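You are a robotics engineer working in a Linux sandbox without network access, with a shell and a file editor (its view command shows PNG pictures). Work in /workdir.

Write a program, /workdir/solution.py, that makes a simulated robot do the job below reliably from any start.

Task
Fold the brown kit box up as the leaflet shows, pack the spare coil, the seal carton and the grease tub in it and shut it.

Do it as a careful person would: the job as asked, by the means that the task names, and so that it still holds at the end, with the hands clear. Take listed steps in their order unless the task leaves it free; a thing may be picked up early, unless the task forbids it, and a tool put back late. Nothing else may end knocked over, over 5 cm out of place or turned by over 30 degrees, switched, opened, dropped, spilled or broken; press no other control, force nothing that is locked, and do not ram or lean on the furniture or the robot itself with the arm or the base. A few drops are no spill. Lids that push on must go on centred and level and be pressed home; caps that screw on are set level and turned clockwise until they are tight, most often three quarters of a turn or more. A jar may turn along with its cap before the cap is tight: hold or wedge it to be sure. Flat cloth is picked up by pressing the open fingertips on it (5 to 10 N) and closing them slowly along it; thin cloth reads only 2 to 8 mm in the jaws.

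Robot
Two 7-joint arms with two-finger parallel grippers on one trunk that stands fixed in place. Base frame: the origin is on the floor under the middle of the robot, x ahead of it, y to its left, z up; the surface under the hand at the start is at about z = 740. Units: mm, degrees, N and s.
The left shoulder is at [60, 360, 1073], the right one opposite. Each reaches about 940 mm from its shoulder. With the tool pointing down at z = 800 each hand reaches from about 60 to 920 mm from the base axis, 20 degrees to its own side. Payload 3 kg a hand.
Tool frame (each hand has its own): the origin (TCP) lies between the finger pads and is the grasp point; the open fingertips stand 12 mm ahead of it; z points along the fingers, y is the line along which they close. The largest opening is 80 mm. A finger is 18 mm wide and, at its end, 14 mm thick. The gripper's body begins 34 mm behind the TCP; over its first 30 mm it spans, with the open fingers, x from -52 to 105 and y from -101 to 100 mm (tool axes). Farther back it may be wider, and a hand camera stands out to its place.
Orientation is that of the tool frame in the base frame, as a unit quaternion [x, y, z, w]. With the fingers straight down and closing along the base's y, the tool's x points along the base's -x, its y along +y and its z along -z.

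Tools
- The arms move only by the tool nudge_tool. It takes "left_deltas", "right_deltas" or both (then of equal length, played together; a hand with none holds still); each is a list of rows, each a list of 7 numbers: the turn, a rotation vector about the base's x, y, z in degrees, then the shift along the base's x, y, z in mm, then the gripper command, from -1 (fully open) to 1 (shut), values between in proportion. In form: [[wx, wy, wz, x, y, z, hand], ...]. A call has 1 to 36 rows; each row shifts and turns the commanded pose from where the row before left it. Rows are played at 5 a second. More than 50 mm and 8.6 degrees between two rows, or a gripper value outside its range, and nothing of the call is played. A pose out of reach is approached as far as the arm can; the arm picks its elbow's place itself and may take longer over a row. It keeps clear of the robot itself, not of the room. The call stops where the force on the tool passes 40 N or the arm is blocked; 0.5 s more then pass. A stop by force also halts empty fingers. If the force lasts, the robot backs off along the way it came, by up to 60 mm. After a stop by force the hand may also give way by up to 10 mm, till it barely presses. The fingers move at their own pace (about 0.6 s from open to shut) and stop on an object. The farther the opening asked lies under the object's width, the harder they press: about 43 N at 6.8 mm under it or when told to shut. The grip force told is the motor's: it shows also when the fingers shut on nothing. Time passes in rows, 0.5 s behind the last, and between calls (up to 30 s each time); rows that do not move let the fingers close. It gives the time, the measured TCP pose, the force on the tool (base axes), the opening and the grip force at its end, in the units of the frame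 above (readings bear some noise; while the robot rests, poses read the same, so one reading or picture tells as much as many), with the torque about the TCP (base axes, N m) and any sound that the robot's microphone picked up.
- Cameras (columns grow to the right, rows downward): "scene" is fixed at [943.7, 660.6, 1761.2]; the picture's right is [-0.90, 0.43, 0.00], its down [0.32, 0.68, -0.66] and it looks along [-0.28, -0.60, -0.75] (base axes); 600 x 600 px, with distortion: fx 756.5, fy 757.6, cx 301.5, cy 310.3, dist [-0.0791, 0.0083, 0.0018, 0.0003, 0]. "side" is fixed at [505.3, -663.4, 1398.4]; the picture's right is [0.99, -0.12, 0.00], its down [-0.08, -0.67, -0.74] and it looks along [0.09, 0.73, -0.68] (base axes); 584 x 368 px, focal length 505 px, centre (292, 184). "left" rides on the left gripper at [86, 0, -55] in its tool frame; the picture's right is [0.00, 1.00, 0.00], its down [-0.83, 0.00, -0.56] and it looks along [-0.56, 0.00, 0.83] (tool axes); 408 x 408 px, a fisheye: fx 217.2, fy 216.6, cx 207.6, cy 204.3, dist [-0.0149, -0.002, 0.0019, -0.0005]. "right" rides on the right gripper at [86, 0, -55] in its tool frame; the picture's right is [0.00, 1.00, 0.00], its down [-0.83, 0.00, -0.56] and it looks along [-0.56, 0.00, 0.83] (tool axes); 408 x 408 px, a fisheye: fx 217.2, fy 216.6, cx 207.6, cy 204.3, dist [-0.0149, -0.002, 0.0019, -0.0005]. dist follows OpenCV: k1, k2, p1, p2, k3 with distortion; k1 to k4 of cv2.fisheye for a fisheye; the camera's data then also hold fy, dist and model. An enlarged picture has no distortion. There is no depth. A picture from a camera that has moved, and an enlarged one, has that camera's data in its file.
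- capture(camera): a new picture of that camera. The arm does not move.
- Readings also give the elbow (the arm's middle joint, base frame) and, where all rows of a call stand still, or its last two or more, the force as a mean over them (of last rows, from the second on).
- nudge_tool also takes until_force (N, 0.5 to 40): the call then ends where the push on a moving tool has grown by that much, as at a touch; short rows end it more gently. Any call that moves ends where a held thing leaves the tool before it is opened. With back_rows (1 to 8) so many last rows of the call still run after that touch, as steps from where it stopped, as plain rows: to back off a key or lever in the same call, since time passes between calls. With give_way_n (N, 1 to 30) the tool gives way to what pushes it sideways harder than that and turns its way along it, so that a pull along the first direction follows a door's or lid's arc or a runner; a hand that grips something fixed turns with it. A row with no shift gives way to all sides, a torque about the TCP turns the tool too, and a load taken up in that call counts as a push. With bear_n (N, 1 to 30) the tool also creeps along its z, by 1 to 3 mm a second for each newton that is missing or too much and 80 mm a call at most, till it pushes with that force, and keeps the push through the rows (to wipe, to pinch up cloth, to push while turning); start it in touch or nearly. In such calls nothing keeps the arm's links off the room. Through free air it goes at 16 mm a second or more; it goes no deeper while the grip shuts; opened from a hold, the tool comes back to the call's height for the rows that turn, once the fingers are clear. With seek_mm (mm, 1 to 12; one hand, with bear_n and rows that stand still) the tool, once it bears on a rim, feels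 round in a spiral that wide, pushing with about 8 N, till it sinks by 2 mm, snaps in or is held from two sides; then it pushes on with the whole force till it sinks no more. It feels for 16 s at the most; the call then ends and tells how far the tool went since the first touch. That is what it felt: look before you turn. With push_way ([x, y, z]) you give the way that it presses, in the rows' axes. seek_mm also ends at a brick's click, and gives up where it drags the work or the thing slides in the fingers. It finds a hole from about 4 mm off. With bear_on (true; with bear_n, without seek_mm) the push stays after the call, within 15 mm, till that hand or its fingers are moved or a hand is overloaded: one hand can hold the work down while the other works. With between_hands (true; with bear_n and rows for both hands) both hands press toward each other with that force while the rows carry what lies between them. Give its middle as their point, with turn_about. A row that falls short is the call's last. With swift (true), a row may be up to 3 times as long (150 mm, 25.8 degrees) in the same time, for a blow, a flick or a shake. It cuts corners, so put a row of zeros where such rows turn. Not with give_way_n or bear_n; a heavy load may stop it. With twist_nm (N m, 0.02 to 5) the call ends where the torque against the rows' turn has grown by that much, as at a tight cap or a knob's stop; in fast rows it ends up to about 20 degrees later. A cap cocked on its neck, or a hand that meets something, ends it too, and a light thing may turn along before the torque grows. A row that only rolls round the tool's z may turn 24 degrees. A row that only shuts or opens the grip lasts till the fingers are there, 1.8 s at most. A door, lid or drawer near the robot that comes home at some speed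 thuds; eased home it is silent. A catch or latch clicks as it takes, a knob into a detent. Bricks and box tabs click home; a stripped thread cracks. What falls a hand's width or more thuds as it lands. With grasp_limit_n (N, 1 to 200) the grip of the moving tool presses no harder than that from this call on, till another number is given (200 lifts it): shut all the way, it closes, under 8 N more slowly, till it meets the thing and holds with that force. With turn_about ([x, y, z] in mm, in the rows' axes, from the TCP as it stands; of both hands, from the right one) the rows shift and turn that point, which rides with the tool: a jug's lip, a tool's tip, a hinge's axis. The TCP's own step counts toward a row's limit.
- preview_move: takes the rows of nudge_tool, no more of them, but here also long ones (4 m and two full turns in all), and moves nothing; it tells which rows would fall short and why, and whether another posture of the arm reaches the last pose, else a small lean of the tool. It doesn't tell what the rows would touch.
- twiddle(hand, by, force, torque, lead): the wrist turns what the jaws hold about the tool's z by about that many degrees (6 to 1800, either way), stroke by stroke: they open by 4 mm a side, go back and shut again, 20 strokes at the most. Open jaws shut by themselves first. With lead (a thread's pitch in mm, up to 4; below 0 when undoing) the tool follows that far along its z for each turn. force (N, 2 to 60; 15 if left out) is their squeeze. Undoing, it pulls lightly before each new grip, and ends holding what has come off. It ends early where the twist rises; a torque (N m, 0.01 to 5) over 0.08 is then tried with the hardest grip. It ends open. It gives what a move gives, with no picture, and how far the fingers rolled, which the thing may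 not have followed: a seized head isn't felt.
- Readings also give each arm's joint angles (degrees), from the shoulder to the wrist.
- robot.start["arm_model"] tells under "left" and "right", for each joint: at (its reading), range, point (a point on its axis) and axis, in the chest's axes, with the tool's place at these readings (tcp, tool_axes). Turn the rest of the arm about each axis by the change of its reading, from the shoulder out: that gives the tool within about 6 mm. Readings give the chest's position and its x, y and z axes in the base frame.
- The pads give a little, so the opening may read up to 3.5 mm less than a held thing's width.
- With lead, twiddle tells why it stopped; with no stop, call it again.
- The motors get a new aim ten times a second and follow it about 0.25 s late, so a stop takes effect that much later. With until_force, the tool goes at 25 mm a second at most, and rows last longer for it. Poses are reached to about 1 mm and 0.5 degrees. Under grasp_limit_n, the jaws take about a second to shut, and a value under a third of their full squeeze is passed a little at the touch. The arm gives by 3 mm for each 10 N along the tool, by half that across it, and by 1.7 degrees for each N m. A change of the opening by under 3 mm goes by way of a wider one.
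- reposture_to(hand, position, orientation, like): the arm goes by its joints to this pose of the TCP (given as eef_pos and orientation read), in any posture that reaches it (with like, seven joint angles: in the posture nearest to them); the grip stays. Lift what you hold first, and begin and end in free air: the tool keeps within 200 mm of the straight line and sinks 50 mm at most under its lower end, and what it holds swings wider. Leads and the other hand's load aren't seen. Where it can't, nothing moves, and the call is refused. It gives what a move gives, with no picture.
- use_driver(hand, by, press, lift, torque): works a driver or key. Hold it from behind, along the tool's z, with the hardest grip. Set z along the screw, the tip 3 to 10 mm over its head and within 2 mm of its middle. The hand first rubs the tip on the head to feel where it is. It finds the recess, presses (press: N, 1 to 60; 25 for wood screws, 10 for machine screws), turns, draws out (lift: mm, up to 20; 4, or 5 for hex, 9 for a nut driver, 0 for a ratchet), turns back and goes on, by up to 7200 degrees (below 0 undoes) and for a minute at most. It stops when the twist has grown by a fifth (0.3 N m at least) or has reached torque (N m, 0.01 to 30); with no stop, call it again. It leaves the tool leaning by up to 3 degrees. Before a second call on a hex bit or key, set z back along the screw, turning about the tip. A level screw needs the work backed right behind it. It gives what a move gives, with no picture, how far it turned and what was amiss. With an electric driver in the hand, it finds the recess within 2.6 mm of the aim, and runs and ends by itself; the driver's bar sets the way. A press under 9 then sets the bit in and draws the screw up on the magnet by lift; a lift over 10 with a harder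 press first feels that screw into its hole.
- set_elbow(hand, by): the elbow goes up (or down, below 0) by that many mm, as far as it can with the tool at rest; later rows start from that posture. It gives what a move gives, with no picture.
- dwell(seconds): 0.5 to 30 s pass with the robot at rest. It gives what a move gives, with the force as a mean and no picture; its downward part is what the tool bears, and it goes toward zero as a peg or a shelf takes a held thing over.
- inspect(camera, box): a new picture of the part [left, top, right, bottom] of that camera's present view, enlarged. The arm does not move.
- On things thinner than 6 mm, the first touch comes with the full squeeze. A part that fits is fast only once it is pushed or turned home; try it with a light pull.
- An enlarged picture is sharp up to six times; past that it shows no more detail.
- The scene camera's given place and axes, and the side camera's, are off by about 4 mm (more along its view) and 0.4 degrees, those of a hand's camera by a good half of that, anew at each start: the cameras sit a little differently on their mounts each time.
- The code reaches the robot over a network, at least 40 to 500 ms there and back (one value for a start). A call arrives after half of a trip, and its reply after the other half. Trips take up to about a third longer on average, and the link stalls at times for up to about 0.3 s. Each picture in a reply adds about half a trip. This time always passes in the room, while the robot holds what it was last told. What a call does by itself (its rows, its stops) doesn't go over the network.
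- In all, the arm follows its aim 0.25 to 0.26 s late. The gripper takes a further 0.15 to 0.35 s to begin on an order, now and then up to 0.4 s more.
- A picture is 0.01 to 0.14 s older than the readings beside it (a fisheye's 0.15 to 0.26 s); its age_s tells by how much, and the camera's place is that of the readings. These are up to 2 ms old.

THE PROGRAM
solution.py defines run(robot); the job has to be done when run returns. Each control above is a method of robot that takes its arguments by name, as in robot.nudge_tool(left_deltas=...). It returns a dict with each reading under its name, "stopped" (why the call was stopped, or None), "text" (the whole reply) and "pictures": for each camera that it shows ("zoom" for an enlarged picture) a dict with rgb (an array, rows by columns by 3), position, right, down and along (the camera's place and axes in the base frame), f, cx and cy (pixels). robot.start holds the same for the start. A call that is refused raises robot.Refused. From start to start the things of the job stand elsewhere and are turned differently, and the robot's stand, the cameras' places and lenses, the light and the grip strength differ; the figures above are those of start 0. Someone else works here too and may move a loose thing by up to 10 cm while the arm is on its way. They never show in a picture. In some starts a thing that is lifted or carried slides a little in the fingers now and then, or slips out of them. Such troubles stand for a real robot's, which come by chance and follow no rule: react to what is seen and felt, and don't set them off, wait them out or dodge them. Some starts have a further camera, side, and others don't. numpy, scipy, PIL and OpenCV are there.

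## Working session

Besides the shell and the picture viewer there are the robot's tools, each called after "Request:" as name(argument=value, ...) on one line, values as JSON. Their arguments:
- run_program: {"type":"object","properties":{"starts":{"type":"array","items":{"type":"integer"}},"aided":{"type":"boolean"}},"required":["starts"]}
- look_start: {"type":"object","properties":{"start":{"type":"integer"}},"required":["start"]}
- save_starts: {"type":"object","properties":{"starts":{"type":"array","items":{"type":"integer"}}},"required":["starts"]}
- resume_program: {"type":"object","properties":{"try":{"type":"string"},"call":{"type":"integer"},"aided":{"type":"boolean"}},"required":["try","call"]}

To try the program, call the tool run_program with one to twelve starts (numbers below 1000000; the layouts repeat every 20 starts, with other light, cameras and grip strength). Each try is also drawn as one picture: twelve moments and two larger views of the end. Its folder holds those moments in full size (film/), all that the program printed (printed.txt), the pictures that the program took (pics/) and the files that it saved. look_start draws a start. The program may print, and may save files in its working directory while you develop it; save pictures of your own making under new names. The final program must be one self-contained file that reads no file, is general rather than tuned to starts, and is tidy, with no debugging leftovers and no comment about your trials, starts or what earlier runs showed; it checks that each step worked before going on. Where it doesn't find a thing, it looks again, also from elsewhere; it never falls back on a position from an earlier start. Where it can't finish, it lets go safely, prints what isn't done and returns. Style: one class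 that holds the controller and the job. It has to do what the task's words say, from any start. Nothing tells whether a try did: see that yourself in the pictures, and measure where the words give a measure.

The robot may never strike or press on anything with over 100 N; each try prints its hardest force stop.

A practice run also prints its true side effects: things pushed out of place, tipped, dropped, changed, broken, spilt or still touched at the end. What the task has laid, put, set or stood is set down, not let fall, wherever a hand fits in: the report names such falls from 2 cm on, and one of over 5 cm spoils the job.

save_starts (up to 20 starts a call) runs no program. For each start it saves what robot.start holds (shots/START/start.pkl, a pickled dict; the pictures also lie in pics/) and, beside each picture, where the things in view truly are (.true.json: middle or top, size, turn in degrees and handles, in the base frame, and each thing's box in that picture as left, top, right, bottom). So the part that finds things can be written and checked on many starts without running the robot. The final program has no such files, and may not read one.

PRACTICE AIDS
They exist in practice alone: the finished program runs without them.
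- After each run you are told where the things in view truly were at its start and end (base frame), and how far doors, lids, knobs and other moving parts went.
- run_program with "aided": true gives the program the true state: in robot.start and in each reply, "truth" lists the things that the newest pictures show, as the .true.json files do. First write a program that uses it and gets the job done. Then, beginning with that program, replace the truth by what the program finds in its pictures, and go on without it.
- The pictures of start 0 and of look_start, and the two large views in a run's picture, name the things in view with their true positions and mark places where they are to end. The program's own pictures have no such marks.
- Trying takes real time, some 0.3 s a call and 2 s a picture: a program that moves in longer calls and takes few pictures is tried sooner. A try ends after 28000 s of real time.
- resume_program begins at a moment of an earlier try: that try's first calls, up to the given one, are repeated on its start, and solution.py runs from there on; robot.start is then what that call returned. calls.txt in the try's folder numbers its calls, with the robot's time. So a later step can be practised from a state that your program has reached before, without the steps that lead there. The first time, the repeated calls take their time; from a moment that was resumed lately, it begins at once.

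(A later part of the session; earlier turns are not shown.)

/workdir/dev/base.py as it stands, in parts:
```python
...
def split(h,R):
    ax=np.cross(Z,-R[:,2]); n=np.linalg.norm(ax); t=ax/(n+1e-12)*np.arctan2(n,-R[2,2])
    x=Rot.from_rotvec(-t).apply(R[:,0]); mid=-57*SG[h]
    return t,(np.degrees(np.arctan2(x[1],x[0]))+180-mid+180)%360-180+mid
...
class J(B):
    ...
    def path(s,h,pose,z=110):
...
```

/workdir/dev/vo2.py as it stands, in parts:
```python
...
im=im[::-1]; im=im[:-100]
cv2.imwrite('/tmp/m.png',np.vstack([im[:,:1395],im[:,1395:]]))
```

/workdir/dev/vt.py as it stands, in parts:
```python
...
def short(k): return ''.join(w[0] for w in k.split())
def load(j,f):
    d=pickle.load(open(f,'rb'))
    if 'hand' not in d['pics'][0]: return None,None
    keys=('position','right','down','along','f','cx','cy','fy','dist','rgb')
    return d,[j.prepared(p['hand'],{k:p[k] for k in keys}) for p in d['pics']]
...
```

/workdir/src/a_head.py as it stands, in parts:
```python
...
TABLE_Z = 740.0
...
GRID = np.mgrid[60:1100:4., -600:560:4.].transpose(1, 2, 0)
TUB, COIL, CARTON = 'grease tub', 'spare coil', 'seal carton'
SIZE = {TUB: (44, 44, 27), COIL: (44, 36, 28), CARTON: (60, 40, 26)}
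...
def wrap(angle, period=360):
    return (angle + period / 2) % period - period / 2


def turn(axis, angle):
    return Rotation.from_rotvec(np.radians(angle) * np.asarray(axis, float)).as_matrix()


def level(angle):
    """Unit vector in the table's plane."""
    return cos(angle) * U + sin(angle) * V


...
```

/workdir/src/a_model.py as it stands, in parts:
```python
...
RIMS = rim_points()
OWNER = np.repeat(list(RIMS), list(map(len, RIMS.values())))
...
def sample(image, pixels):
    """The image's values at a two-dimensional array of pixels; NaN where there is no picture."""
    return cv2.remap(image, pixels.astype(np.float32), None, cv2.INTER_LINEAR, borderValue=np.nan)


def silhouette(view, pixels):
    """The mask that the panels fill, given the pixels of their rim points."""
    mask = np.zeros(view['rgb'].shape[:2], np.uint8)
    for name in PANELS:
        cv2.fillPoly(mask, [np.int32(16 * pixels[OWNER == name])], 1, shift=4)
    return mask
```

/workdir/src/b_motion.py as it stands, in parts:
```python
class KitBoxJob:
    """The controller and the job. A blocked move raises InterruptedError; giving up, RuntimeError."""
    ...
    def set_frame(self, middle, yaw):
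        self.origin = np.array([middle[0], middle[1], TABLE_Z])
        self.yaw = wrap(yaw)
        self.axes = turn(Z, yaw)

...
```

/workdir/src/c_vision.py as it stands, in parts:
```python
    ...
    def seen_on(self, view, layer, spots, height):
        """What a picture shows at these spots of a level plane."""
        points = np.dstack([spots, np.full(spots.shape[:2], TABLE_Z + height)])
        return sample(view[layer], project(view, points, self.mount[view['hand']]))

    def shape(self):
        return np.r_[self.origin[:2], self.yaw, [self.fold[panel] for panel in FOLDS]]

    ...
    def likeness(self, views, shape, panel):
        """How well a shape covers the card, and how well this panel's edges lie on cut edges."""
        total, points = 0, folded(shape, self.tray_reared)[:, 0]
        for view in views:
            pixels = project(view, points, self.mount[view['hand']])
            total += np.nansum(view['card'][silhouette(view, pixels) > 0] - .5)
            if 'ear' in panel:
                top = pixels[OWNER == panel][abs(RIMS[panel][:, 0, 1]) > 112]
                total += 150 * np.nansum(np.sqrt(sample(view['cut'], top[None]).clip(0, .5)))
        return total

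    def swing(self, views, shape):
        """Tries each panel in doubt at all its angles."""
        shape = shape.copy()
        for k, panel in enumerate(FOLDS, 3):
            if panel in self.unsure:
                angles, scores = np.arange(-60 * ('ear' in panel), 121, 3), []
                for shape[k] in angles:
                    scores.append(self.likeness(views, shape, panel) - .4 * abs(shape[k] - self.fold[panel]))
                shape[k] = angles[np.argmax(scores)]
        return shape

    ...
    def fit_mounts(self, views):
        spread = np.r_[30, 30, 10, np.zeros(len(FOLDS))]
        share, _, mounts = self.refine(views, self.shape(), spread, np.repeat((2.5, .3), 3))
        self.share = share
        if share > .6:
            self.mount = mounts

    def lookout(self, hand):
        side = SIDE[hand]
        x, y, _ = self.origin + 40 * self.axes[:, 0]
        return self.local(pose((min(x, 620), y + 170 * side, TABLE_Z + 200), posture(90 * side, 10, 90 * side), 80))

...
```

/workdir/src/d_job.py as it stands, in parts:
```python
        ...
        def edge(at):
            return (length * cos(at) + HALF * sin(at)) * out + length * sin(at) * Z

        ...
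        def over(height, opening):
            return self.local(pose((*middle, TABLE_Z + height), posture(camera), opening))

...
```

```bash
cd /workdir && tail -5 /tmp/bash_jobs.1000/be21ce74ad8a/std*; cat > dev/ve2.py <<'E'
import sys; sys.path.insert(0,'/workdir/dev'); from vt import *
rec=pickle.load(open('/tmp/ears.pkl','rb')); A=np.arange(-60,121,3)
print(len(rec), np.histogram([r[2] for r in rec],np.arange(-60,121,15))[0])
def ev(fn,show=False):
    bad=[]
    for f,p,t,reg,cut in rec:
        a=A[np.argmax(fn(p,reg,np.nan_to_num(cut)))]
        if abs(a-t)>10: bad.append((f[5:-8],short(p),round(t),int(a)))
    if show: print(bad[:25])
    return len(bad)
def top(p): return abs(S.RIMS[p][:,0,1])>112
def notcrease(p): return abs(S.RIMS[p][:,0,0])>67
for w in (10,20,40,80):
  print(w,[ev(lambda p,r,c: r+w*g(c[:,:,sel(p)]).sum((1,2))) for sel in (top,notcrease) for g in (lambda c:np.sqrt(c.clip(0,.5)),lambda c:3*c.clip(0,.3),lambda c:5*c.clip(0,.15))])
ev(lambda p,r,c: r+20*np.sqrt(c[:,:,top(p)].clip(0,.5)).sum((1,2)),True)
f,p,t,reg,cut=rec[0]; print(p,t,(reg-reg.max()).round())
E
python3 dev/ve2.py
```

```text
374 [  0  80  15  57   0   0   0   2   0 220   0   0]
10 [8, 62, 51, 2, 10, 6]
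20 [82, 105, 105, 17, 51, 25]
40 [118, 128, 152, 52, 62, 41]
80 [175, 168, 201, 75, 70, 64]
[('046_start140/v016', 'lfe', 84, 111), ('046_start140/v018', 'lbe', 84, 96), ('046_start140/v020', 'rfe', 85, 111), ('046_start140/v022', 'rfe', 85, 111), ('046_start61/v025', 'lfe', 85, 111), ('046_start61/v027', 'lfe', 85, 111), ('046_start61/v029', 'lfe', 85, 111), ('046_start61/v029', 'rfe', 86, 111), ('046_start61/v030', 'lfe', 85, 111), ('046_start61/v030', 'rfe', 86, 111), ('046_start61/v031', 'rfe', 86, 99), ('046_start61/v033', 'lfe', 85, 117), ('046_start61/v033', 'rfe', 86, 105), ('046_start73/v018', 'lfe', 86, 108), ('046_start73/v020', 'lfe', 86, 108), ('046_start73/v022', 'lfe', 86, 105), ('046_start73/v022', 'rfe', 85, 108), ('046_start73/v023', 'rfe', 85, 108), ('044_start58/v024', 'lfe', 87, 108), ('044_start58/v024', 'lbe', 85, 99), ('044_start58/v026', 'lfe', 87, 105), ('044_start58/v028', 'rbe', 83, 99), ('044_start58/v030', 'lfe', 86, 105), ('044_start58/v030', 'rfe', 84, 111), ('044_start58/v030', 'rbe', 83, 99)]
right front ear -32.5 [-193. -163. -137. -110.  -86.  -61.  -35.  -15.    0.   -4.  -20.  -35.  -55.  -79.  -99. -121. -146. -165. -179. -189. -196. -200. -205. -206. -207. -207. -205. -203. -204. -201. -200. -198. -195.
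 -189. -190. -190. -187. -185. -186. -185. -184. -185. -187. -186. -189. -193. -192. -195. -198. -200. -204. -208. -212. -216. -221. -227. -228. -228. -228. -228. -228.]tail: option used in invalid context -- 5
```

```bash
cd /workdir && cat >> dev/ve2.py <<'E'
print('---')
for w in (6,10,14,20):
  for lim in (93,):
    print(w,lim,ev(lambda p,r,c: r+w*np.sqrt(c[:,:,notcrease(p)].clip(0,.5)).sum((1,2))-1e4*(A>lim),True))
M=[]
for f,p,t,reg,cut in rec:
    s=reg+10*np.sqrt(np.nan_to_num(cut)[:,:,notcrease(p)].clip(0,.5)).sum((1,2))
    m=s[(A>74)&(A<94)].max()-s[(A<70)].max()
    if 20<t<70: print(f,p,t,m,(s-s.max()).round()[20:])
    if t>74: M.append(m)
print(np.percentile(M,[0,1,5,50]))
E
python3 dev/ve2.py | sed -n '/---/,$p'
```

```text
---
[('043_start80/v023', 'lfe', 84, 42), ('043_start80/v023', 'lbe', 82, 12), ('043_start80/v023', 'rfe', 84, 48)]
6 93 3
[('043_start80/v023', 'lbe', 82, 12), ('043_start80/v023', 'rfe', 84, 48)]
10 93 2
[('043_start80/v023', 'lbe', 82, 12)]
14 93 1
[('044_start58/v020', 'lfe', -29, -18), ('043_start80/v023', 'lbe', 82, 9)]
20 93 2
runs/046_start73/v016_box.pkl left front ear 58.0 -164.91016 [-202. -222. -228. -226. -225. -227. -222. -219. -218. -215. -207. -201. -197. -187. -176. -162. -150. -144. -113.  -17.    0.  -81. -121. -141. -160. -165. -175. -186. -189. -185. -180. -184. -179.
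 -200. -201. -193. -228. -261. -271. -275. -277.]
runs/044_start58/v028_box.pkl right front ear 46.1 -107.87207 [-138. -144. -147. -140. -138. -132. -125. -118. -107.  -99.  -90.  -81.  -68.  -49.  -26.    0.  -10.  -34.  -52.  -57.  -60.  -64.  -72.  -83. -100. -108. -115. -122. -119. -111. -116. -120. -140.
 -150. -154. -144. -136. -140. -153. -163. -165.]
[-37.4  11.   72.3 111.4]
```

```bash
cd /workdir && cat > dev/vs.py <<'E'
import sys; sys.path.insert(0,'/workdir/dev'); from vt import *
import warnings; warnings.simplefilter('ignore')
ims=[];seen=set()
for f in sorted(glob.glob('runs/04[0-6]*/v001_table.pkl')):
    st=int(f.split('start')[1].split('/')[0])
    if st%20 in seen: continue
    j=S.KitBoxJob(R); d,views=load(j,f)
    if d is None: continue
    seen.add(st%20)
    w,t=(np.nanmean([j.seen_on(v,l,S.GRID,0) for v in views],0) for l in ('warmth','tint'))
    im=np.dstack([np.clip(128-w*600,0,255),np.clip(128+t*1500,0,255),np.clip(128+w*600,0,255)]); im=np.nan_to_num(im).astype(np.uint8)[::-1,::-1].copy()
    cv2.putText(im,str(st),(5,15),0,.5,(255,255,255),1); ims.append(cv2.resize(im,None,fx=1.3,fy=1.3))
print(sorted(seen))
while len(ims)%4: ims.append(0*ims[0])
cv2.imwrite('/tmp/m.png',np.vstack([np.hstack(ims[i:i+4]) for i in range(0,len(ims),4)]))
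E
python3 dev/vs.py
```

```text
[0, 1, 2, 3, 6, 9, 11, 13, 16, 17, 18]
```

View /tmp/m.png

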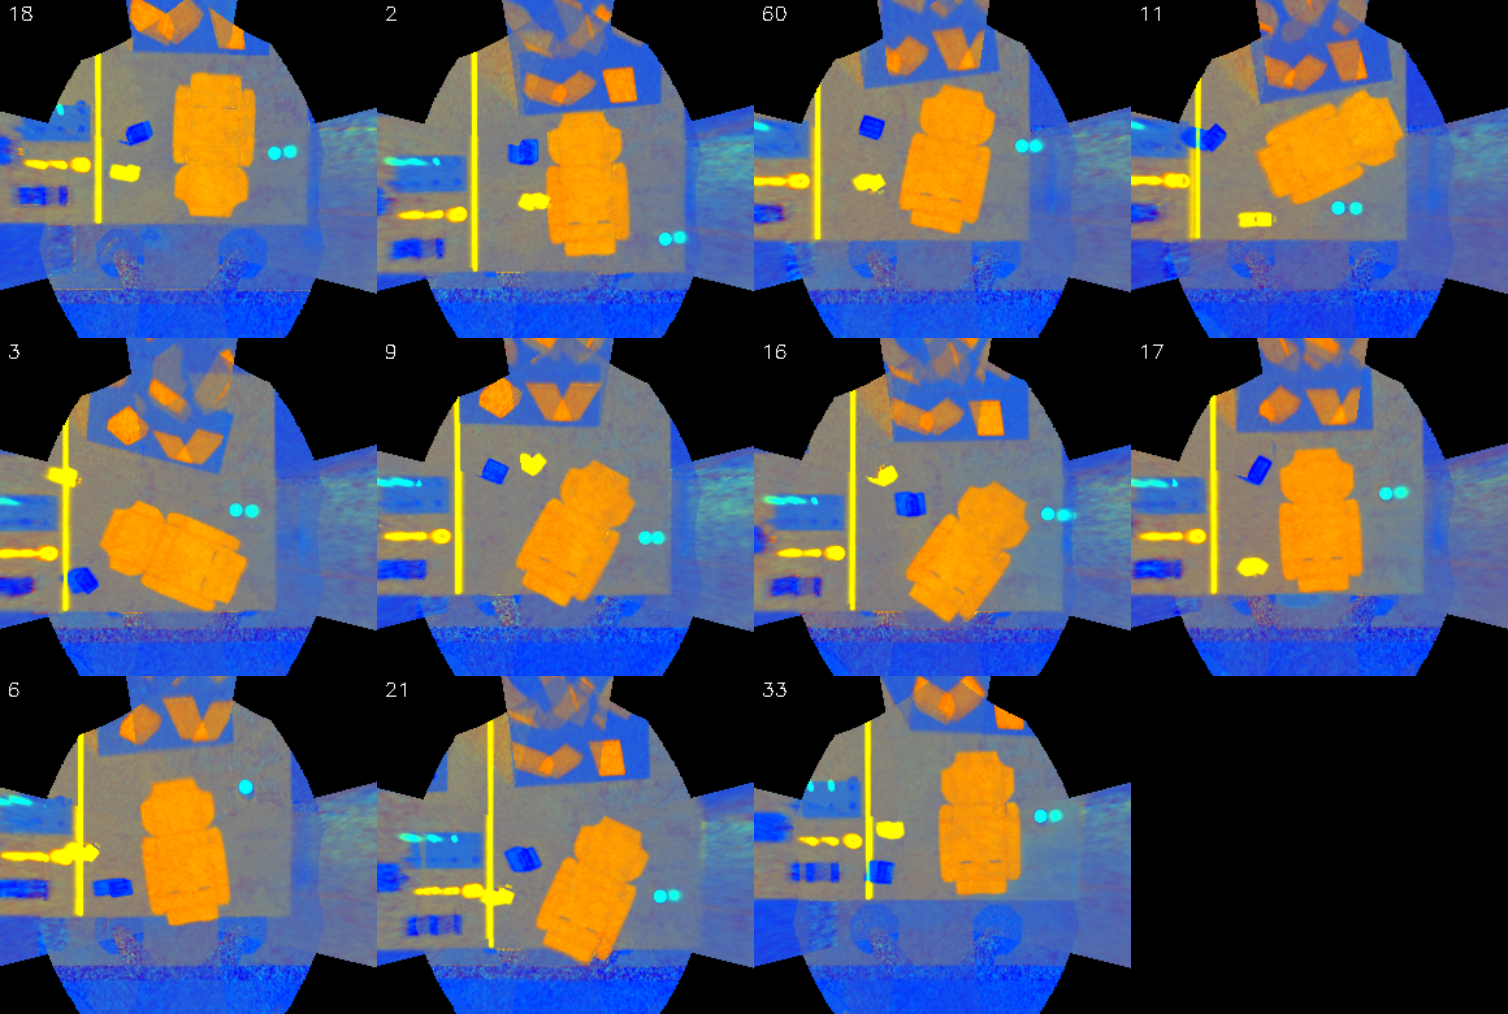

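```bash
cd /workdir && python3 - <<'E'
p='/workdir/src/c_vision.py'; s=open(p).read()
s=s.replace("""                top = pixels[OWNER == panel][abs(RIMS[panel][:, 0, 1]) > 112]
                total += 150 * np.nansum(np.sqrt(sample(view['cut'], top[None]).clip(0, .5)))""",
"""                free = pixels[OWNER == panel][abs(RIMS[panel][:, 0, 0]) > 67]
                total += 12 * np.nansum(np.sqrt(sample(view['cut'], free[None]).clip(0, .5)))""")
s=s.replace("np.arange(-60 * ('ear' in panel), 121, 3), []","range(-60, 94, 3) if 'ear' in panel else range(0, 121, 3), []")
s=s.replace("- .4 * abs(shape[k]","- .2 * abs(shape[k]")
i=s.index("    def lookout")
s=s[:i]+'''    def find_limits(self, views):
        """The job's part of the table: from its right edge to the yellow line, which ends at its near edge."""
        xs, ys = GRID[:, 0, 0], GRID[0, :, 1]
        maps = {view['hand']: [self.seen_on(view, layer, GRID, 0) for layer in ('warmth', 'tint')] for view in views}
        yellow = is_yellow(*maps['left']) & (ys > 0)
        line = np.convolve(yellow.sum(axis=0), np.ones(3), 'same').argmax()
        ends = xs[cv2.erode(np.uint8(yellow[:, line]), np.ones(5)).ravel() > 0]
        if len(ends) < 40:
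            return False
        near = ends[0] - 10
        warmth, tint = (np.nan_to_num(layer[(xs > near + 20) & (xs < near + 320)], nan=-1) for layer in maps['right'])
        table = np.percentile(warmth.clip(-.08, 0) + 2 * tint.clip(-.03, 0), 70, axis=0)
        rise = np.convolve(table, np.repeat((1, -1), 4), 'same') * (ys < ys[line] - 400) * (ys > ys[5])
        self.limits = {'near': near, 'right': ys[rise.argmax()] - 2, 'left': ys[line]}
        return True

    def find_thing(self, view, thing):
        """The middle of a thing in a picture and the direction of its length, or None."""
        limits = self.limits
        spots = np.mgrid[limits['near'] - 20:limits['near'] + 520:1.5,
                         limits['right'] - 20:limits['left'] + 30:1.5].transpose(1, 2, 0)
        for height, has_colour in COLOURS[thing]:
            warmth, tint, light = (self.seen_on(view, layer, spots, height) for layer in ('warmth', 'tint', 'light'))
            mask = cv2.morphologyEx(np.uint8(has_colour(warmth, tint)), cv2.MORPH_CLOSE, disc(5))
            cv2.fillPoly(mask, cv2.findContours(mask, cv2.RETR_EXTERNAL, cv2.CHAIN_APPROX_SIMPLE)[0], 1)
            count, labels = cv2.connectedComponents(cv2.morphologyEx(mask, cv2.MORPH_OPEN, disc(13)))
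            found = []
            for label in range(1, count):
                blob = spots[labels == label]
                middle, sides, yaw = cv2.minAreaRect(np.float32(blob))
                if (.45 * SIZE[thing][1] < min(sides) and max(sides) < SIZE[thing][0] + 32
                        and limits['near'] < middle[0] and limits['right'] < middle[1] < limits['left'] + 12):
                    ways = yaw + 90 * np.arange(4)
                    if thing == COIL:
                        beyond = [middle + (sides[k % 2] / 2 + 5) * level(way)[:2] for k, way in enumerate(ways)]
                        scores = [np.nan_to_num(-np.mean(warmth[np.linalg.norm(spots - spot, axis=2) < 5]))
                                  for spot in beyond]
                    else:
                        scores = [np.std(blob @ level(way)[:2]) for way in ways]
                    distance = np.linalg.norm(middle - self.things[thing]) if thing in self.things else -len(blob)
                    found.append((distance, middle, ways[np.argmax(scores)]))
            if found:
                _, middle, yaw = min(found)
                return np.array(middle), yaw
        return None

    def find_things(self, views):
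        """Notes where the things are, each as the nearest camera sees it."""
        for thing in SIZE:
            seen = [(np.linalg.norm(found[0] - view['position'][:2]), *found[0])
                    for view in views if (found := self.find_thing(view, thing))]
            if seen:
                self.things[thing] = np.array(min(seen)[1:])

'''+s[i:]
open(p,'w').write(s)
p='/workdir/src/a_model.py'; s=open(p).read()
s=s.replace("def silhouette(",'''def disc(size):
    return cv2.getStructuringElement(cv2.MORPH_ELLIPSE, (size, size))


def is_yellow(warmth, tint):
    return (warmth > .55) & (tint > .27 * warmth)


# How each thing looks: the mean height of its coloured faces, and a test of their warmth and tint.
# The tub shows its white body instead of its green label if it has turned over.
COLOURS = {COIL: [(15, is_yellow)],
           CARTON: [(14, lambda warmth, tint: warmth < -.6)],
           TUB: [(27, lambda warmth, tint: (tint > .15) & (warmth < -.1)),
                 (18, lambda warmth, tint: (warmth < -.06) & (warmth > -.45))]}


def silhouette(''')
open(p,'w').write(s)
E
cat > dev/vi.py <<'E'
import sys; sys.path.insert(0,'/workdir/dev'); from vt import *
EDGES = [347, 250, 245, 248, 353, 262, 358, 253, 357, 310, 362, 352, 263, 398, 365, 300, 253, 305, 389, 345]
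LINES = [350,200,250,350,300,200,300,250,300,300,250,350,300,200,350,250,250,300,250,250]
for run in sys.argv[1:]:
    fs=sorted(glob.glob(run+'/v*.pkl')); st=int(run.split('start')[1])
    if not fs: continue
    j=S.KitBoxJob(R); d,views=load(j,fs[0])
    if d is None: continue
    t0=time.time(); ok=j.find_limits(views); j.find_things(views); L=j.limits; t0=time.time()-t0
    print(st,ok,f"near {L['near']-EDGES[st%20]:.0f} line {L['left']-LINES[st%20]:.0f} right {L['right']:.0f} ({L['right']-L['left']:.0f})",*[j.things[k]-d['T'][k]['centre'][:2] if k in j.things else 'MISSING '+k for k in S.SIZE],f't{t0:.1f}')
    worst={}
    for f in fs[1:]:
        if 'thing' not in f and (int(f[-11:-8]) if 'box' in f else 1)%3: continue
        d,views=load(j,f)
        if d['kind']=='thing':
            t=d['T'][d['thing']]; r=j.find_thing(views[0],d['thing'])
            print('   hover',f[-14:-10],d['thing'],r and (r[0]-t['centre'][:2],round(S.wrap(r[1]-t['yaw']-90*(t['size'][0]<t['size'][1]),180))))
        else:
            j.find_things(views)
            for k in S.SIZE:
                e=np.linalg.norm(j.things[k]-d['T'][k]['centre'][:2])
                if e>10: print('   look',f[-12:-8],k,j.things[k],d['T'][k]['centre'])
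E
python3 dev/vi.py runs/04[0-6]* 2>&1 | sed 's/array//g'
```

```text
numpy/_core/fromnumeric.py:3860: RuntimeWarning: Mean of empty slice.
  return _methods._mean(a, axis=axis, dtype=dtype,
numpy/_core/_methods.py:144: RuntimeWarning: invalid value encountered in divide
  ret = ret.dtype.type(ret / rcount)
18 True near 25 line 6 right -386 (-642) [-2.7  0.2] [-0.9 -8.3] [ 1.7 -1.2] t1.2
   hover v002 grease tub (([1.8, 1.7]), 30)
   hover v004 grease tub (([0.4, 1.6]), -52)
   hover v006 grease tub (([0.5, 1. ]), 51)
   hover v008 spare coil (([ 0.4, -2.5]), 0)
   look v009 grease tub [679.3 135.7] [779.0, 250.0, 754.0]
   look v009 spare coil [437.  255.1] [430.0, 285.0, 754.0]
   hover v010 seal carton (([2.5, 0.8]), 0)
   hover v012 seal carton (([11.5, -7. ]), 84)
2 True near 21 line 10 right -386 (-646) [ 0.5 -0.8] [5.7 3.9] [4.5 0.8] t1.1
   hover v002 spare coil (([4.5, 7. ]), -2)
   look v003 spare coil [471.  247.3] [475.0, 215.0, 754.0]
   hover v004 seal carton (([1.5, 2.2]), 0)
   look v006 spare coil [471.7 247.2] [475.0, 215.0, 754.0]
   look v027 spare coil [476.2 241.2] [475.0, 215.0, 754.0]
60 True near 15 line 10 right -290 (-650) [1.  0.8] [7.4 7.1] [3.4 3.6] t0.8
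   hover v002 spare coil (([6.4, 4.3]), 1)
   look v033 spare coil [537.8 217.2] [527.0, 215.0, 754.0]
   look v036 spare coil [538.5 217.2] [527.0, 215.0, 754.0]
11 True near 14 line 2 right -286 (-638) [1.2 3.8] [1.5 0.2] [ 2.9 -5.9] t0.7
22 True near 17 line 10 right -390 (-650) [-1.2 -2.5] [1.1 8.7] [-0.2  3.5] t0.7
3 True near 14 line 6 right -290 (-646) [-1.1  0.1] [-2.  7.] [-3.9 -0.4] t0.9
9 True near 4 line 12 right -346 (-658) [ 1.  -6.2] [-0.2  1. ] [2.6 3.9] t0.7
16 True near 13 line 2 right -390 (-642) [ 0.5 -2.7] [-4. -4.] [-0.5 -3.1] t0.8
17 True near 9 line 4 right -342 (-646) [ 0.  -1.8] [ 4.5 -5.1] [ 3.1 -2. ] t0.8
6 True near 4 line 8 right -338 (-646) [-285.7  399. ] [-3.1 11.9] [-4. 12.] t0.9
100 True near 15 line 2 right -290 (-642) [1.8 0. ] [ 4.2 -0.8] [-2.8 -3.7] t0.8
   hover v002 spare coil (([9.9, 1.9]), 0)
21 True near 16 line 8 right -426 (-634) [-0.5  1. ] [-3.7  2. ] [-0.4  0.9] t0.7
   hover v002 seal carton (([2.6, 0.2]), 2)
   hover v031 grease tub (([1.8, 1. ]), 32)
   hover v033 grease tub (([1.3, 1.2]), 78)
   hover v035 grease tub (([0.8, 0.2]), -57)
   hover v037 spare coil (([-2. ,  2.8]), 0)
   hover v039 seal carton (([1.5, 0.5]), 0)
23 True near 14 line 10 right -290 (-650) [ 1.4 -0.6] [3.1 9.9] [-0.8  1.6] t0.8
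   hover v002 grease tub (([ 0.2, -1. ]), 12)
   look v003 spare coil [666.1 345.9] [663.0, 336.0, 754.0]
   look v006 spare coil [666.1 345.9] [663.0, 336.0, 754.0]
   look v009 spare coil [666.1 345.9] [663.0, 336.0, 754.0]
   look v012 spare coil [666.1 345.9] [663.0, 336.0, 754.0]
   look v015 spare coil [666.1 345.9] [663.0, 336.0, 754.0]
   look v018 spare coil [660.9 351.6] [663.0, 336.0, 754.0]
   look v021 spare coil [664.2 358.8] [663.0, 336.0, 754.0]
   look v024 spare coil [664.2 358.8] [663.0, 336.0, 754.0]
33 True near 16 line 8 right -430 (-638) [-0.2 -1. ] [ 1.4 -8.8] [ 0.7 -5.1] t0.8
   hover v002 spare coil (([ 1.1, -6.6]), -1)
   look v003 seal carton [509.  166.2] [493.0, 162.0, 753.0]
38 True near 25 line 6 right -390 (-646) [-1.2 -1.5] [-0.5 -6.4] [ 2.4 -0.9] t1.1
   hover v002 grease tub (([-0.1,  2.6]), 30)
   hover v004 spare coil (([ 1.3, -2.4]), 0)
   hover v006 spare coil (([ 2.8, -3.5]), 0)
   hover v008 spare coil (([ 2.2, -4.2]), 0)
   look v009 spare coil [559.9 158.3] [430.0, 210.0, 754.0]
   hover v010 spare coil (([ 2.2, -3.5]), 0)
80 True near 15 line 6 right -286 (-642) [1.  5.5] [3.3 2.9] [-1.1  1.2] t1.0
   hover v002 spare coil (([7.1, 2.1]), -1)
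120 True near 15 line 2 right -290 (-642) [-3.5  0.7] [ 3.7 -0.7] [-1.9 -2.8] t1.0
   hover v002 spare coil (([11.6,  1.4]), 1)
   look v027 grease tub [ 651.4 -106.4] [635.0, -268.0, 754.0]
   hover v034 grease tub (([-0.5,  2.2]), 29)
   hover v036 spare coil (([11.5, -1.5]), -1)
   hover v038 seal carton (([ 4.4, -0.5]), 0)
   look v039 spare coil [469.5  21.5] [465.0, 35.0, 757.0]
   look v039 seal carton [408.  14.] [411.0, 1.0, 756.0]
41 True near 16 line 12 right -430 (-642) [-0.1 -1.9] [-3.8  5.4] [0.9 4. ] t1.1
   hover v002 seal carton (([-1.5,  2. ]), 0)
   look v030 spare coil [423.8 194.8] [427.0, 167.0, 754.0]
43 True near 18 line 6 right -294 (-650) [ 1. -2.] [6.5 8.8] [ 2.1 -0.8] t1.0
   hover v002 grease tub (([-2. ,  0.2]), 57)
   look v003 spare coil [669.5 345.8] [663.0, 337.0, 754.0]
   look v006 spare coil [669.5 345.8] [663.0, 337.0, 754.0]
   look v009 spare coil [669.5 345.8] [663.0, 337.0, 754.0]
   look v012 spare coil [661.5 356.5] [663.0, 337.0, 754.0]
   look v015 spare coil [661.5 356.5] [663.0, 337.0, 754.0]
   look v018 spare coil [663. 361.] [663.0, 337.0, 754.0]
   look v021 spare coil [665.6 366.4] [663.0, 337.0, 754.0]
   look v024 spare coil [665.6 366.4] [663.0, 337.0, 754.0]
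   look v027 grease tub [ 655.7 -102.4] [558.0, -215.0, 754.0]
   look v027 spare coil [665.6 366.4] [663.0, 337.0, 754.0]
   look v030 spare coil [665.6 366.4] [663.0, 337.0, 754.0]
   look v033 spare coil [665.6 366.4] [663.0, 337.0, 754.0]
   look v036 spare coil [665.6 366.4] [663.0, 337.0, 754.0]
53 True near 12 line 8 right -426 (-634) [-2.  0.] [ 0.6 -9.7] [0.6 3.1] t1.0
   hover v002 spare coil (([ 3.4, -6.1]), 0)
58 True near 21 line 2 right -390 (-642) [ 1.5 -0.8] [ -3.2 -11.6] [-0.2 -6.5] t1.1
   hover v002 grease tub (([0.8, 0.7]), 30)
   look v003 spare coil [558.4 154.3] [563.0, 164.0, 754.0]
   hover v004 spare coil (([ 5.1, -6.1]), -1)
   hover v006 seal carton (([ 6.5, -3.5]), -1)
   look v009 grease tub [ 639.8 -347. ] [640.0, -335.0, 754.0]
   look v009 spare coil [422.2 199. ] [428.0, 210.0, 754.0]
   look v012 grease tub [ 639.  -351.5] [640.0, -335.0, 754.0]
   look v012 spare coil [422.2 196. ] [428.0, 210.0, 754.0]
   look v018 grease tub [ 638.2 -347.8] [640.0, -335.0, 754.0]
   look v018 spare coil [423. 196.] [428.0, 210.0, 754.0]
   look v021 spare coil [422.9 196.7] [428.0, 210.0, 754.0]
   look v024 grease tub [ 638.2 -350.8] [640.0, -335.0, 754.0]
   look v024 spare coil [422.4 196.8] [428.0, 210.0, 754.0]
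   look v027 grease tub [ 638.2 -350.8] [640.0, -335.0, 754.0]
   look v027 spare coil [422.4 196.8] [428.0, 210.0, 754.0]
   look v027 seal carton [679.5 190. ] [678.0, 205.0, 753.0]
   look v030 grease tub [ 636.8 -350. ] [640.0, -335.0, 754.0]
   look v030 spare coil [421.6 196.7] [428.0, 210.0, 754.0]
   look v033 grease tub [ 638.2 -350.8] [640.0, -335.0, 754.0]
   look v033 spare coil [421. 197.] [428.0, 210.0, 754.0]
   look v036 grease tub [675.8 198.2] [640.0, -335.0, 754.0]
   look v036 spare coil [425.2 198.2] [428.0, 210.0, 754.0]
   look v039 grease tub [ 639.  -347.8] [640.0, -335.0, 754.0]
   look v039 spare coil [425.2 198.2] [428.0, 210.0, 754.0]
   look v042 grease tub [673.5 262.8] [640.0, -335.0, 754.0]
   look v042 spare coil [424.5 198.2] [428.0, 210.0, 754.0]
   hover v043 grease tub (([0.9, 0.4]), -60)
   hover v045 grease tub (([ 0.9, -0.1]), -61)
   hover v047 spare coil (([ 5.5, -7.2]), 0)
   look v048 spare coil [505.5  -3.5] [508.0, 24.0, 757.0]
   hover v049 seal carton (([ 6.8, -2.2]), 0)
   look v051 spare coil [504.8  -0.5] [508.0, 24.0, 757.0]
   look v051 seal carton [450.    0.2] [454.0, -9.0, 756.0]
42 True near 21 line 6 right -394 (-650) [-0.2 -4.2] [2.6 0.9] [ 2.2 -2. ] t1.0
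140 True near 15 line 6 right -294 (-650) [ 0.3 -2.5] [5.9 3.6] [-1.3 -0.5] t0.8
   hover v002 spare coil (([9.2, 0.9]), 1)
   look v027 grease tub [ 859.5 -142.1] [635.0, -268.0, 754.0]
   look v030 grease tub [ 859.5 -142.1] [635.0, -268.0, 754.0]
   hover v033 grease tub (([-0.9,  0.9]), -16)
   hover v035 grease tub (([192.9, -66.4]), 17)
   hover v037 grease tub (([-1.8,  1.2]), -38)
   hover v039 grease tub (([-0.6, -0.6]), 7)
   hover v041 spare coil (([ 9., -1.]), 0)
   look v042 spare coil [458.5  32.6] [455.0, 43.0, 757.0]
   hover v043 seal carton (([ 2.6, -0.2]), 0)
   look v045 grease tub [391.1 -12.7] [462.0, -27.0, 756.0]
   look v045 spare coil [458.5  32.6] [458.0, 43.0, 757.0]
   look v045 seal carton [691.5 195.3] [404.0, 5.0, 756.0]
61 True near 20 line 8 right -434 (-642) [1.3 0.5] [-1.6  2.3] [ 1.8 -0.1] t0.9
   hover v002 seal carton (([1. , 1.8]), 1)
63 True near 14 line 2 right -290 (-642) [-0.5  0.5] [-3.   2.9] [-2.6 -4.4] t0.7
   hover v002 grease tub (([1.8, 1.2]), 57)
73 True near 16 line 8 right -426 (-634) [1.2 3. ] [ 2.2 -9. ] [-1.   3.5] t0.9
   hover v002 spare coil (([ 1., -4.]), -3)
   look v003 seal carton [514.1 165. ] [493.0, 162.0, 753.0]
   look v012 seal carton [504.1 158.3] [493.0, 162.0, 753.0]
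   look v015 seal carton [504.2 158. ] [493.0, 162.0, 753.0]
   look v018 seal carton [504.1 157.8] [493.0, 162.0, 753.0]
   look v027 grease tub [493.  162.9] [653.0, -320.0, 754.0]
   look v030 grease tub [493.  162.9] [653.0, -320.0, 754.0]
```

```bash
cd /workdir && python3 - <<'E'
p='/workdir/src/c_vision.py'; s=open(p).read()
i=s.index("    def find_limits"); k=s.index("    def lookout")
s=s[:i]+'''    def find_limits(self, views):
        """The job's part of the table, which reaches from its near and right edges to the yellow line."""
        def rise(profile):
            return np.convolve(np.pad(profile, 4, 'edge'), np.repeat((1, -1), 4), 'same')[4:-4]

        xs, ys = GRID[:, 0, 0], GRID[0, :, 1]
        warmth, tint = (np.array([self.seen_on(view, layer, GRID, 0) for view in views]) for layer in ('warmth', 'tint'))
        yellow = is_yellow(warmth, tint).any(axis=0) & (ys > 0)
        line = np.convolve(yellow.sum(axis=0), np.ones(3), 'same').argmax()
        along = xs[cv2.erode(np.uint8(yellow[:, line]), np.ones(5)).ravel() > 0]
        if len(along) < 40:
            return False
        table = np.nan_to_num(warmth.clip(-.08, 0) + 2 * tint.clip(-.03, 0), nan=-.14)
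        ahead = np.median(table.max(axis=0)[:, abs(ys - ys[line] + 280) < 280], axis=1)
        near = xs[np.argmax(rise(ahead) * (abs(xs - along[0] + 25) < 30))] - 2
        across = np.percentile(table[1::2].max(axis=0)[abs(xs - near - 170) < 150], 70, axis=0)
        right = ys[np.argmax(rise(across) * (ys < ys[line] - 400))] - 2
        self.limits = {'near': near, 'right': right, 'left': ys[line] - 6}
        return True

    def find_thing(self, view, thing, turned_over=False):
        """The middle of a thing in a picture and the direction of its length, or None."""
        near, right, left = (self.limits[edge] for edge in ('near', 'right', 'left'))
        height, has_colour = UPTURNED_TUB if turned_over else COLOURS[thing]
        spots = np.mgrid[near - 30:near + 520:1.5, right - 30:left + 40:1.5].transpose(1, 2, 0)
        warmth, tint = (self.seen_on(view, layer, spots, height) for layer in ('warmth', 'tint'))
        _, camera_y, camera_z = view['position'] - TABLE_Z * Z
        on_line = abs(camera_y + (spots[..., 1] - camera_y) / (1 - height / camera_z) - left - 6) < 9
        mask = cv2.morphologyEx(np.uint8(has_colour(warmth, tint) & ~(on_line & (thing == COIL))),
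                                cv2.MORPH_CLOSE, disc(15 if thing == COIL else 5))
        cv2.fillPoly(mask, cv2.findContours(mask, cv2.RETR_EXTERNAL, cv2.CHAIN_APPROX_SIMPLE)[0], 1)
        count, labels = cv2.connectedComponents(cv2.morphologyEx(mask, cv2.MORPH_OPEN, disc(9)))
        unseen, found = cv2.dilate(np.uint8(np.isnan(warmth)), disc(5)), []
        for blob in (labels == label for label in range(1, count)):
            middle, sides, yaw = cv2.minAreaRect(np.float32(spots[blob]))
            if (min(sides) < SIZE[thing][1] / 2 or max(sides) > SIZE[thing][0] + 35 or unseen[blob].any()
                    or middle[0] < near or not right < middle[1] < left + 15):
                continue
            ways = np.array([level(yaw + 90 * k)[:2] for k in range(4)])
            if thing == COIL:       # its grey plug stands out on one side
                beyond = middle + (np.tile(sides, 2)[:, None] / 2 + 4) * ways
                long = np.argmin([np.nansum(warmth[abs(spots - spot).max(axis=2) < 5]) for spot in beyond])
                middle = middle + 6 * ways[long]
            else:
                long = np.argmax(np.std(spots[blob] @ ways.T, axis=0))
            distance = np.linalg.norm(middle - self.things[thing]) if thing in self.things else -blob.sum()
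            found.append((distance, *middle, yaw + 90 * long))
        if not found or turned_over and min(found)[0] > 150:
            return None
        return np.array(min(found)[1:3]), min(found)[3]

    def find_things(self, views):
        """Notes where the things are, each as the nearest camera sees it."""
        for thing in SIZE:
            seen = [(np.linalg.norm(found[0] - view['position'][:2]), *found[0])
                    for view in views if (found := self.find_thing(view, thing))]
            if seen:
                self.things[thing] = np.array(min(seen)[1:])

'''+s[k:]
open(p,'w').write(s)
p='/workdir/src/a_model.py'; s=open(p).read()
i=s.index("# How each thing looks"); k=s.index("def silhouette(")
s=s[:i]+'''# How each thing looks: the mean height of its coloured faces, and a test of their warmth and tint.
COLOURS = {COIL: (19, is_yellow),
           CARTON: (19, lambda warmth, tint: warmth < -.6),
           TUB: (27, lambda warmth, tint: (tint > .15) & (warmth < -.1))}
UPTURNED_TUB = 18, lambda warmth, tint: (warmth < -.06) & (warmth > -.45)


'''+s[k:]
open(p,'w').write(s)
p='/workdir/dev/vi.py'; s=open(p).read()
s=s.replace("r=j.find_thing(views[0],d['thing'])","j.things[d['thing']]=np.array(t['centre'][:2])+20; r=j.find_thing(views[0],d['thing']) or j.find_thing(views[0],d['thing'],True)")
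s=s.replace("print('   hover',f[-14:-10],d['thing'],r and (r[0]-t['centre'][:2],round(S.wrap(r[1]-t['yaw']-90*(t['size'][0]<t['size'][1]),180))))","print('   H',d['thing'][-4:],r and (r[0]-t['centre'][:2],round(S.wrap(r[1]-t['yaw']-90*(t['size'][0]<t['size'][1]),180))),end='')")
s=s.replace("if e>10: print('   look',f[-12:-8],k,j.things[k],d['T'][k]['centre'])","if e>12 and e>worst.get(k,0)+2: worst[k]=e; print('\\n   look',f[-12:-8],k,j.things[k],d['T'][k]['centre'],end='')")
s=s.replace("print(st,ok,","print('\\n',st,ok,").replace("f't{t0:.1f}')","end='')")
s=s.replace("        if 'thing' not in f","        if 'mount' in f: d,views=load(j,f); j.set_frame(d['origin'],d['yaw']); j.fit_mounts(views); continue\n        if 'thing' not in f")
open(p,'w').write(s)
E
python3 dev/vi.py runs/04[0-6]* 2>&1 | sed 's/array//g; s/[()]//g'
```

```text
 18 True near 17 line 0 right -386 -636 [-2.8  0. ] [-6.7 -1.4] [-1.2  1.1]   H  tub [1.8, 1.5], 75   H  tub [0.8, 1. ], 83   H  tub [0.4, 1.2], 69   H coil [0.7, 5.4], 0
   look v009 spare coil [583. 184.] [430.0, 285.0, 754.0]   H rton [0.7, 0.6], 0   H rton [108.5, -20.1], 66
 2 True near 13 line 4 right -386 -640 [ 1.3 -1. ] [0.5 8.5] [2.2 2.8]   H coil [-5.5,  3.1], 88
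   look v003 spare coil [494.  84.] [475.0, 215.0, 754.0]   H rton [0.8, 2.8], 0
   look v006 seal carton [641. 118.] [625.0, 215.0, 753.0]
 60 True near 7 line 4 right -290 -644 [1.  0.5] [0.1 5.1] [0.1 5.1]   H coil [-7.3, -2.6], -1
 11 True near 6 line -4 right -290 -636 [1.2 4. ] [2.2 8. ] [ 0.3 -5.8]
 22 True near 13 line 4 right -390 -644 [-1.  -3.5] [ 3.7 16.2] [-2.2  5.5]
 3 True near 6 line 0 right -290 -640 [-1.2  0.1] [-7.3 -5.8] [-2.2 -0.3]
 9 True near -4 line 6 right -346 -652 [ 1.  -5.8] [2.1 7.6] [-0.3  4.9]
 16 True near 1 line -4 right -390 -636 [ 0.3 -2.3] [-11.4  -5.6] [-1.9 -0.2]
 17 True near 1 line -2 right -342 -640 [ 0. -2.] [-0.5 -1. ] [-0.  -0.1]
 6 True near -4 line 6 right -338 -644 [4.8 3.5] [0.5 3.1] [-3.7 13.4]
 100 True near 11 line -4 right -290 -636 [ 1.2 -0.2] [-3.2 -3. ] [-5.7 -2.2]   H coil [-3.7, -5. ], 0
 21 True near 4 line 2 right -426 -628 [-0.7  0.7] [2.  0.9] [-1.1  3.8]   H rton [0.7, 0.2], 2   H  tub [0.4, 0.4], 77   H  tub [-0.1,  0.6], -75   H  tub [-0.2,  0. ], 33   H coil [1.7, 1.4], 0   H rton [-0.2,  1. ], 0
 23 True near 10 line 4 right -290 -644 [ 1.2 -0.5] [-1.6 -3.3] [0.9 1.5]   H  tub [ 0.5, -0.5], -78
   look v003 seal carton [365.1 273.2] [359.0, 291.0, 753.0]
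 33 True near 12 line 2 right -430 -632 [ 0.  -1.2] [-0.9 -0.3] [  0.4 -11.5]   H coil [ 5.1, -1.9], 89
   look v018 seal carton [493.2 149.8] [493.0, 162.0, 753.0]
 38 True near 13 line 0 right -390 -640 [-1.5 -1. ] [-6.6 -0.3] [-0.6  1.4]   H  tub [0. , 2.7], 30   H coil [-0.1, -2.7], -1   H coil [ 1., -3.], 0   H coil [ 0.5, -3. ], 0
   look v009 spare coil [450. 230.] [430.0, 210.0, 754.0]   H coil [ 0.5, -3. ], 0
 80 True near 11 line 0 right -286 -636 [0.5 4.5] [-2.1  0.9] [-4.3  2.5]   H coil [4.1, 1.4], 1
 120 True near 7 line -4 right -290 -636 [-3.5  0.5] [-2.3 -3.2] [-5.  -1.5]   H coil [ 6.6, -7.7], 90   H  tub [-0.5, -0.2], -61   H coil [-1.2, -5.5], 89   H rton [-1.2,  1.9], 0
   look v039 seal carton [411.   25.8] [411.0, 1.0, 756.0]
 41 True near 4 line 6 right -430 -636 [ 0.  -1.8] [2.7 4.9] [0.1 6.4]   H rton [-3.3,  1.9], 0
   look v012 spare coil [416.8 173.4] [427.0, 167.0, 754.0]
   look v030 spare coil [429.4 184.3] [427.0, 167.0, 754.0]
 43 True near 6 line 0 right -294 -644 [ 0.8 -2.2] [3.4 1. ] [ 3.9 -0.8]   H  tub [-2.2,  0.8], -78
   look v009 seal carton [363.  277.6] [359.0, 291.0, 753.0]
 53 True near 8 line 2 right -426 -628 [-1.8  0.5] [4.  0.4] [ 0.5 -3.3]   H coil [7.5, 0.2], 81
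 58 True near 17 line -4 right -390 -636 [ 1. -1.] [-2.4 -3.5] [-3.3 -4.3]   H  tub [ 0.2, -0.2], -15   H coil [  2.8, -10.2], -2   H rton [ 4.8, -3.1], -1
   look v009 grease tub [ 639.2 -348. ] [640.0, -335.0, 754.0]
   look v009 spare coil [418.5 201. ] [428.0, 210.0, 754.0]
   look v012 grease tub [ 638.5 -352.5] [640.0, -335.0, 754.0]
   look v027 seal carton [676.8 181.5] [678.0, 205.0, 753.0]   H  tub [0.4, 0.1], 30   H  tub [0.8, 0. ], 74   H coil [-1. ,  3.8], 0   H rton [0.2, 2. ], 0
 42 True near 9 line 0 right -394 -644 [-0.5 -4.5] [4.5 9.2] [0.5 0.8]
 140 True near 7 line 0 right -294 -644 [ 0.2 -2.7] [-1.4 -0.7] [-4.6  0.8]   H coil [-4.3, -6.1], 0   H  tub [0.2, 0.2], 29   H  tub [-1., -1.], -28
   look v036 grease tub [ 657. -153.] [460.0, -136.0, 753.0]   H  tub [ 1.3, -2. ], 14   H  tub [ 0.1, -1.6], 7   H coil [-0.8, -5. ], -90   H rton [-0. ,  1.6], 0
   look v045 seal carton [713. 216.] [404.0, 5.0, 756.0]
 61 True near 8 line -2 right -430 -628 [1.  0.5] [4.8 1.8] [0.7 2.7]   H rton [-0.7,  1.7], 0
 63 True near 6 line -4 right -290 -636 [-0.7  0.9] [ -7.8 -10.5] [-0.7 -4.4]   H  tub [1.8, 1.8], -78
   look v003 spare coil [655.2 325.5] [663.0, 336.0, 754.0]
 73 True near 12 line 2 right -426 -628 [0.8 2.7] [-0.4 -0.3] [-1.3 -3. ]   H coil [-0.1, -5.4], -1
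```

```bash
cd /workdir && cat > dev/vc.py <<'E'
import sys; sys.path.insert(0,'/workdir/dev'); from vt import *
ims=[]
for f in sorted(glob.glob('runs/04[0-6]*/v*thing.pkl')):
    d=pickle.load(open(f,'rb'))
    if d['thing']!='spare coil' or 'hand' not in d['pics'][0]: continue
    j=S.KitBoxJob(R); load(j,f[:f.rindex('/')]+'/v001_table.pkl'); d,(v,)=load(j,f); t=d['T']['spare coil']
    g=np.mgrid[-40:40:.4,-40:40:.4].transpose(1,2,0); sp=g@S.turn(S.Z,t['yaw'])[:2,:2].T+t['centre'][:2]
    w,ti,l=(j.seen_on(v,k,sp,26) for k in ('warmth','tint','light'))
    a=np.dstack([np.exp(l)]*3); a[S.is_yellow(w,ti)]*=(.3,1,1); a[w<-.05]*=(1.6,1,1); ims.append(np.nan_to_num(a).clip(0,255).astype(np.uint8))
while len(ims)%6: ims.append(0*ims[0])
cv2.imwrite('/tmp/m.png',np.vstack([np.hstack(ims[i:i+6]) for i in range(0,len(ims),6)]))
E
python3 dev/vc.py
```

```text
(no output)
```

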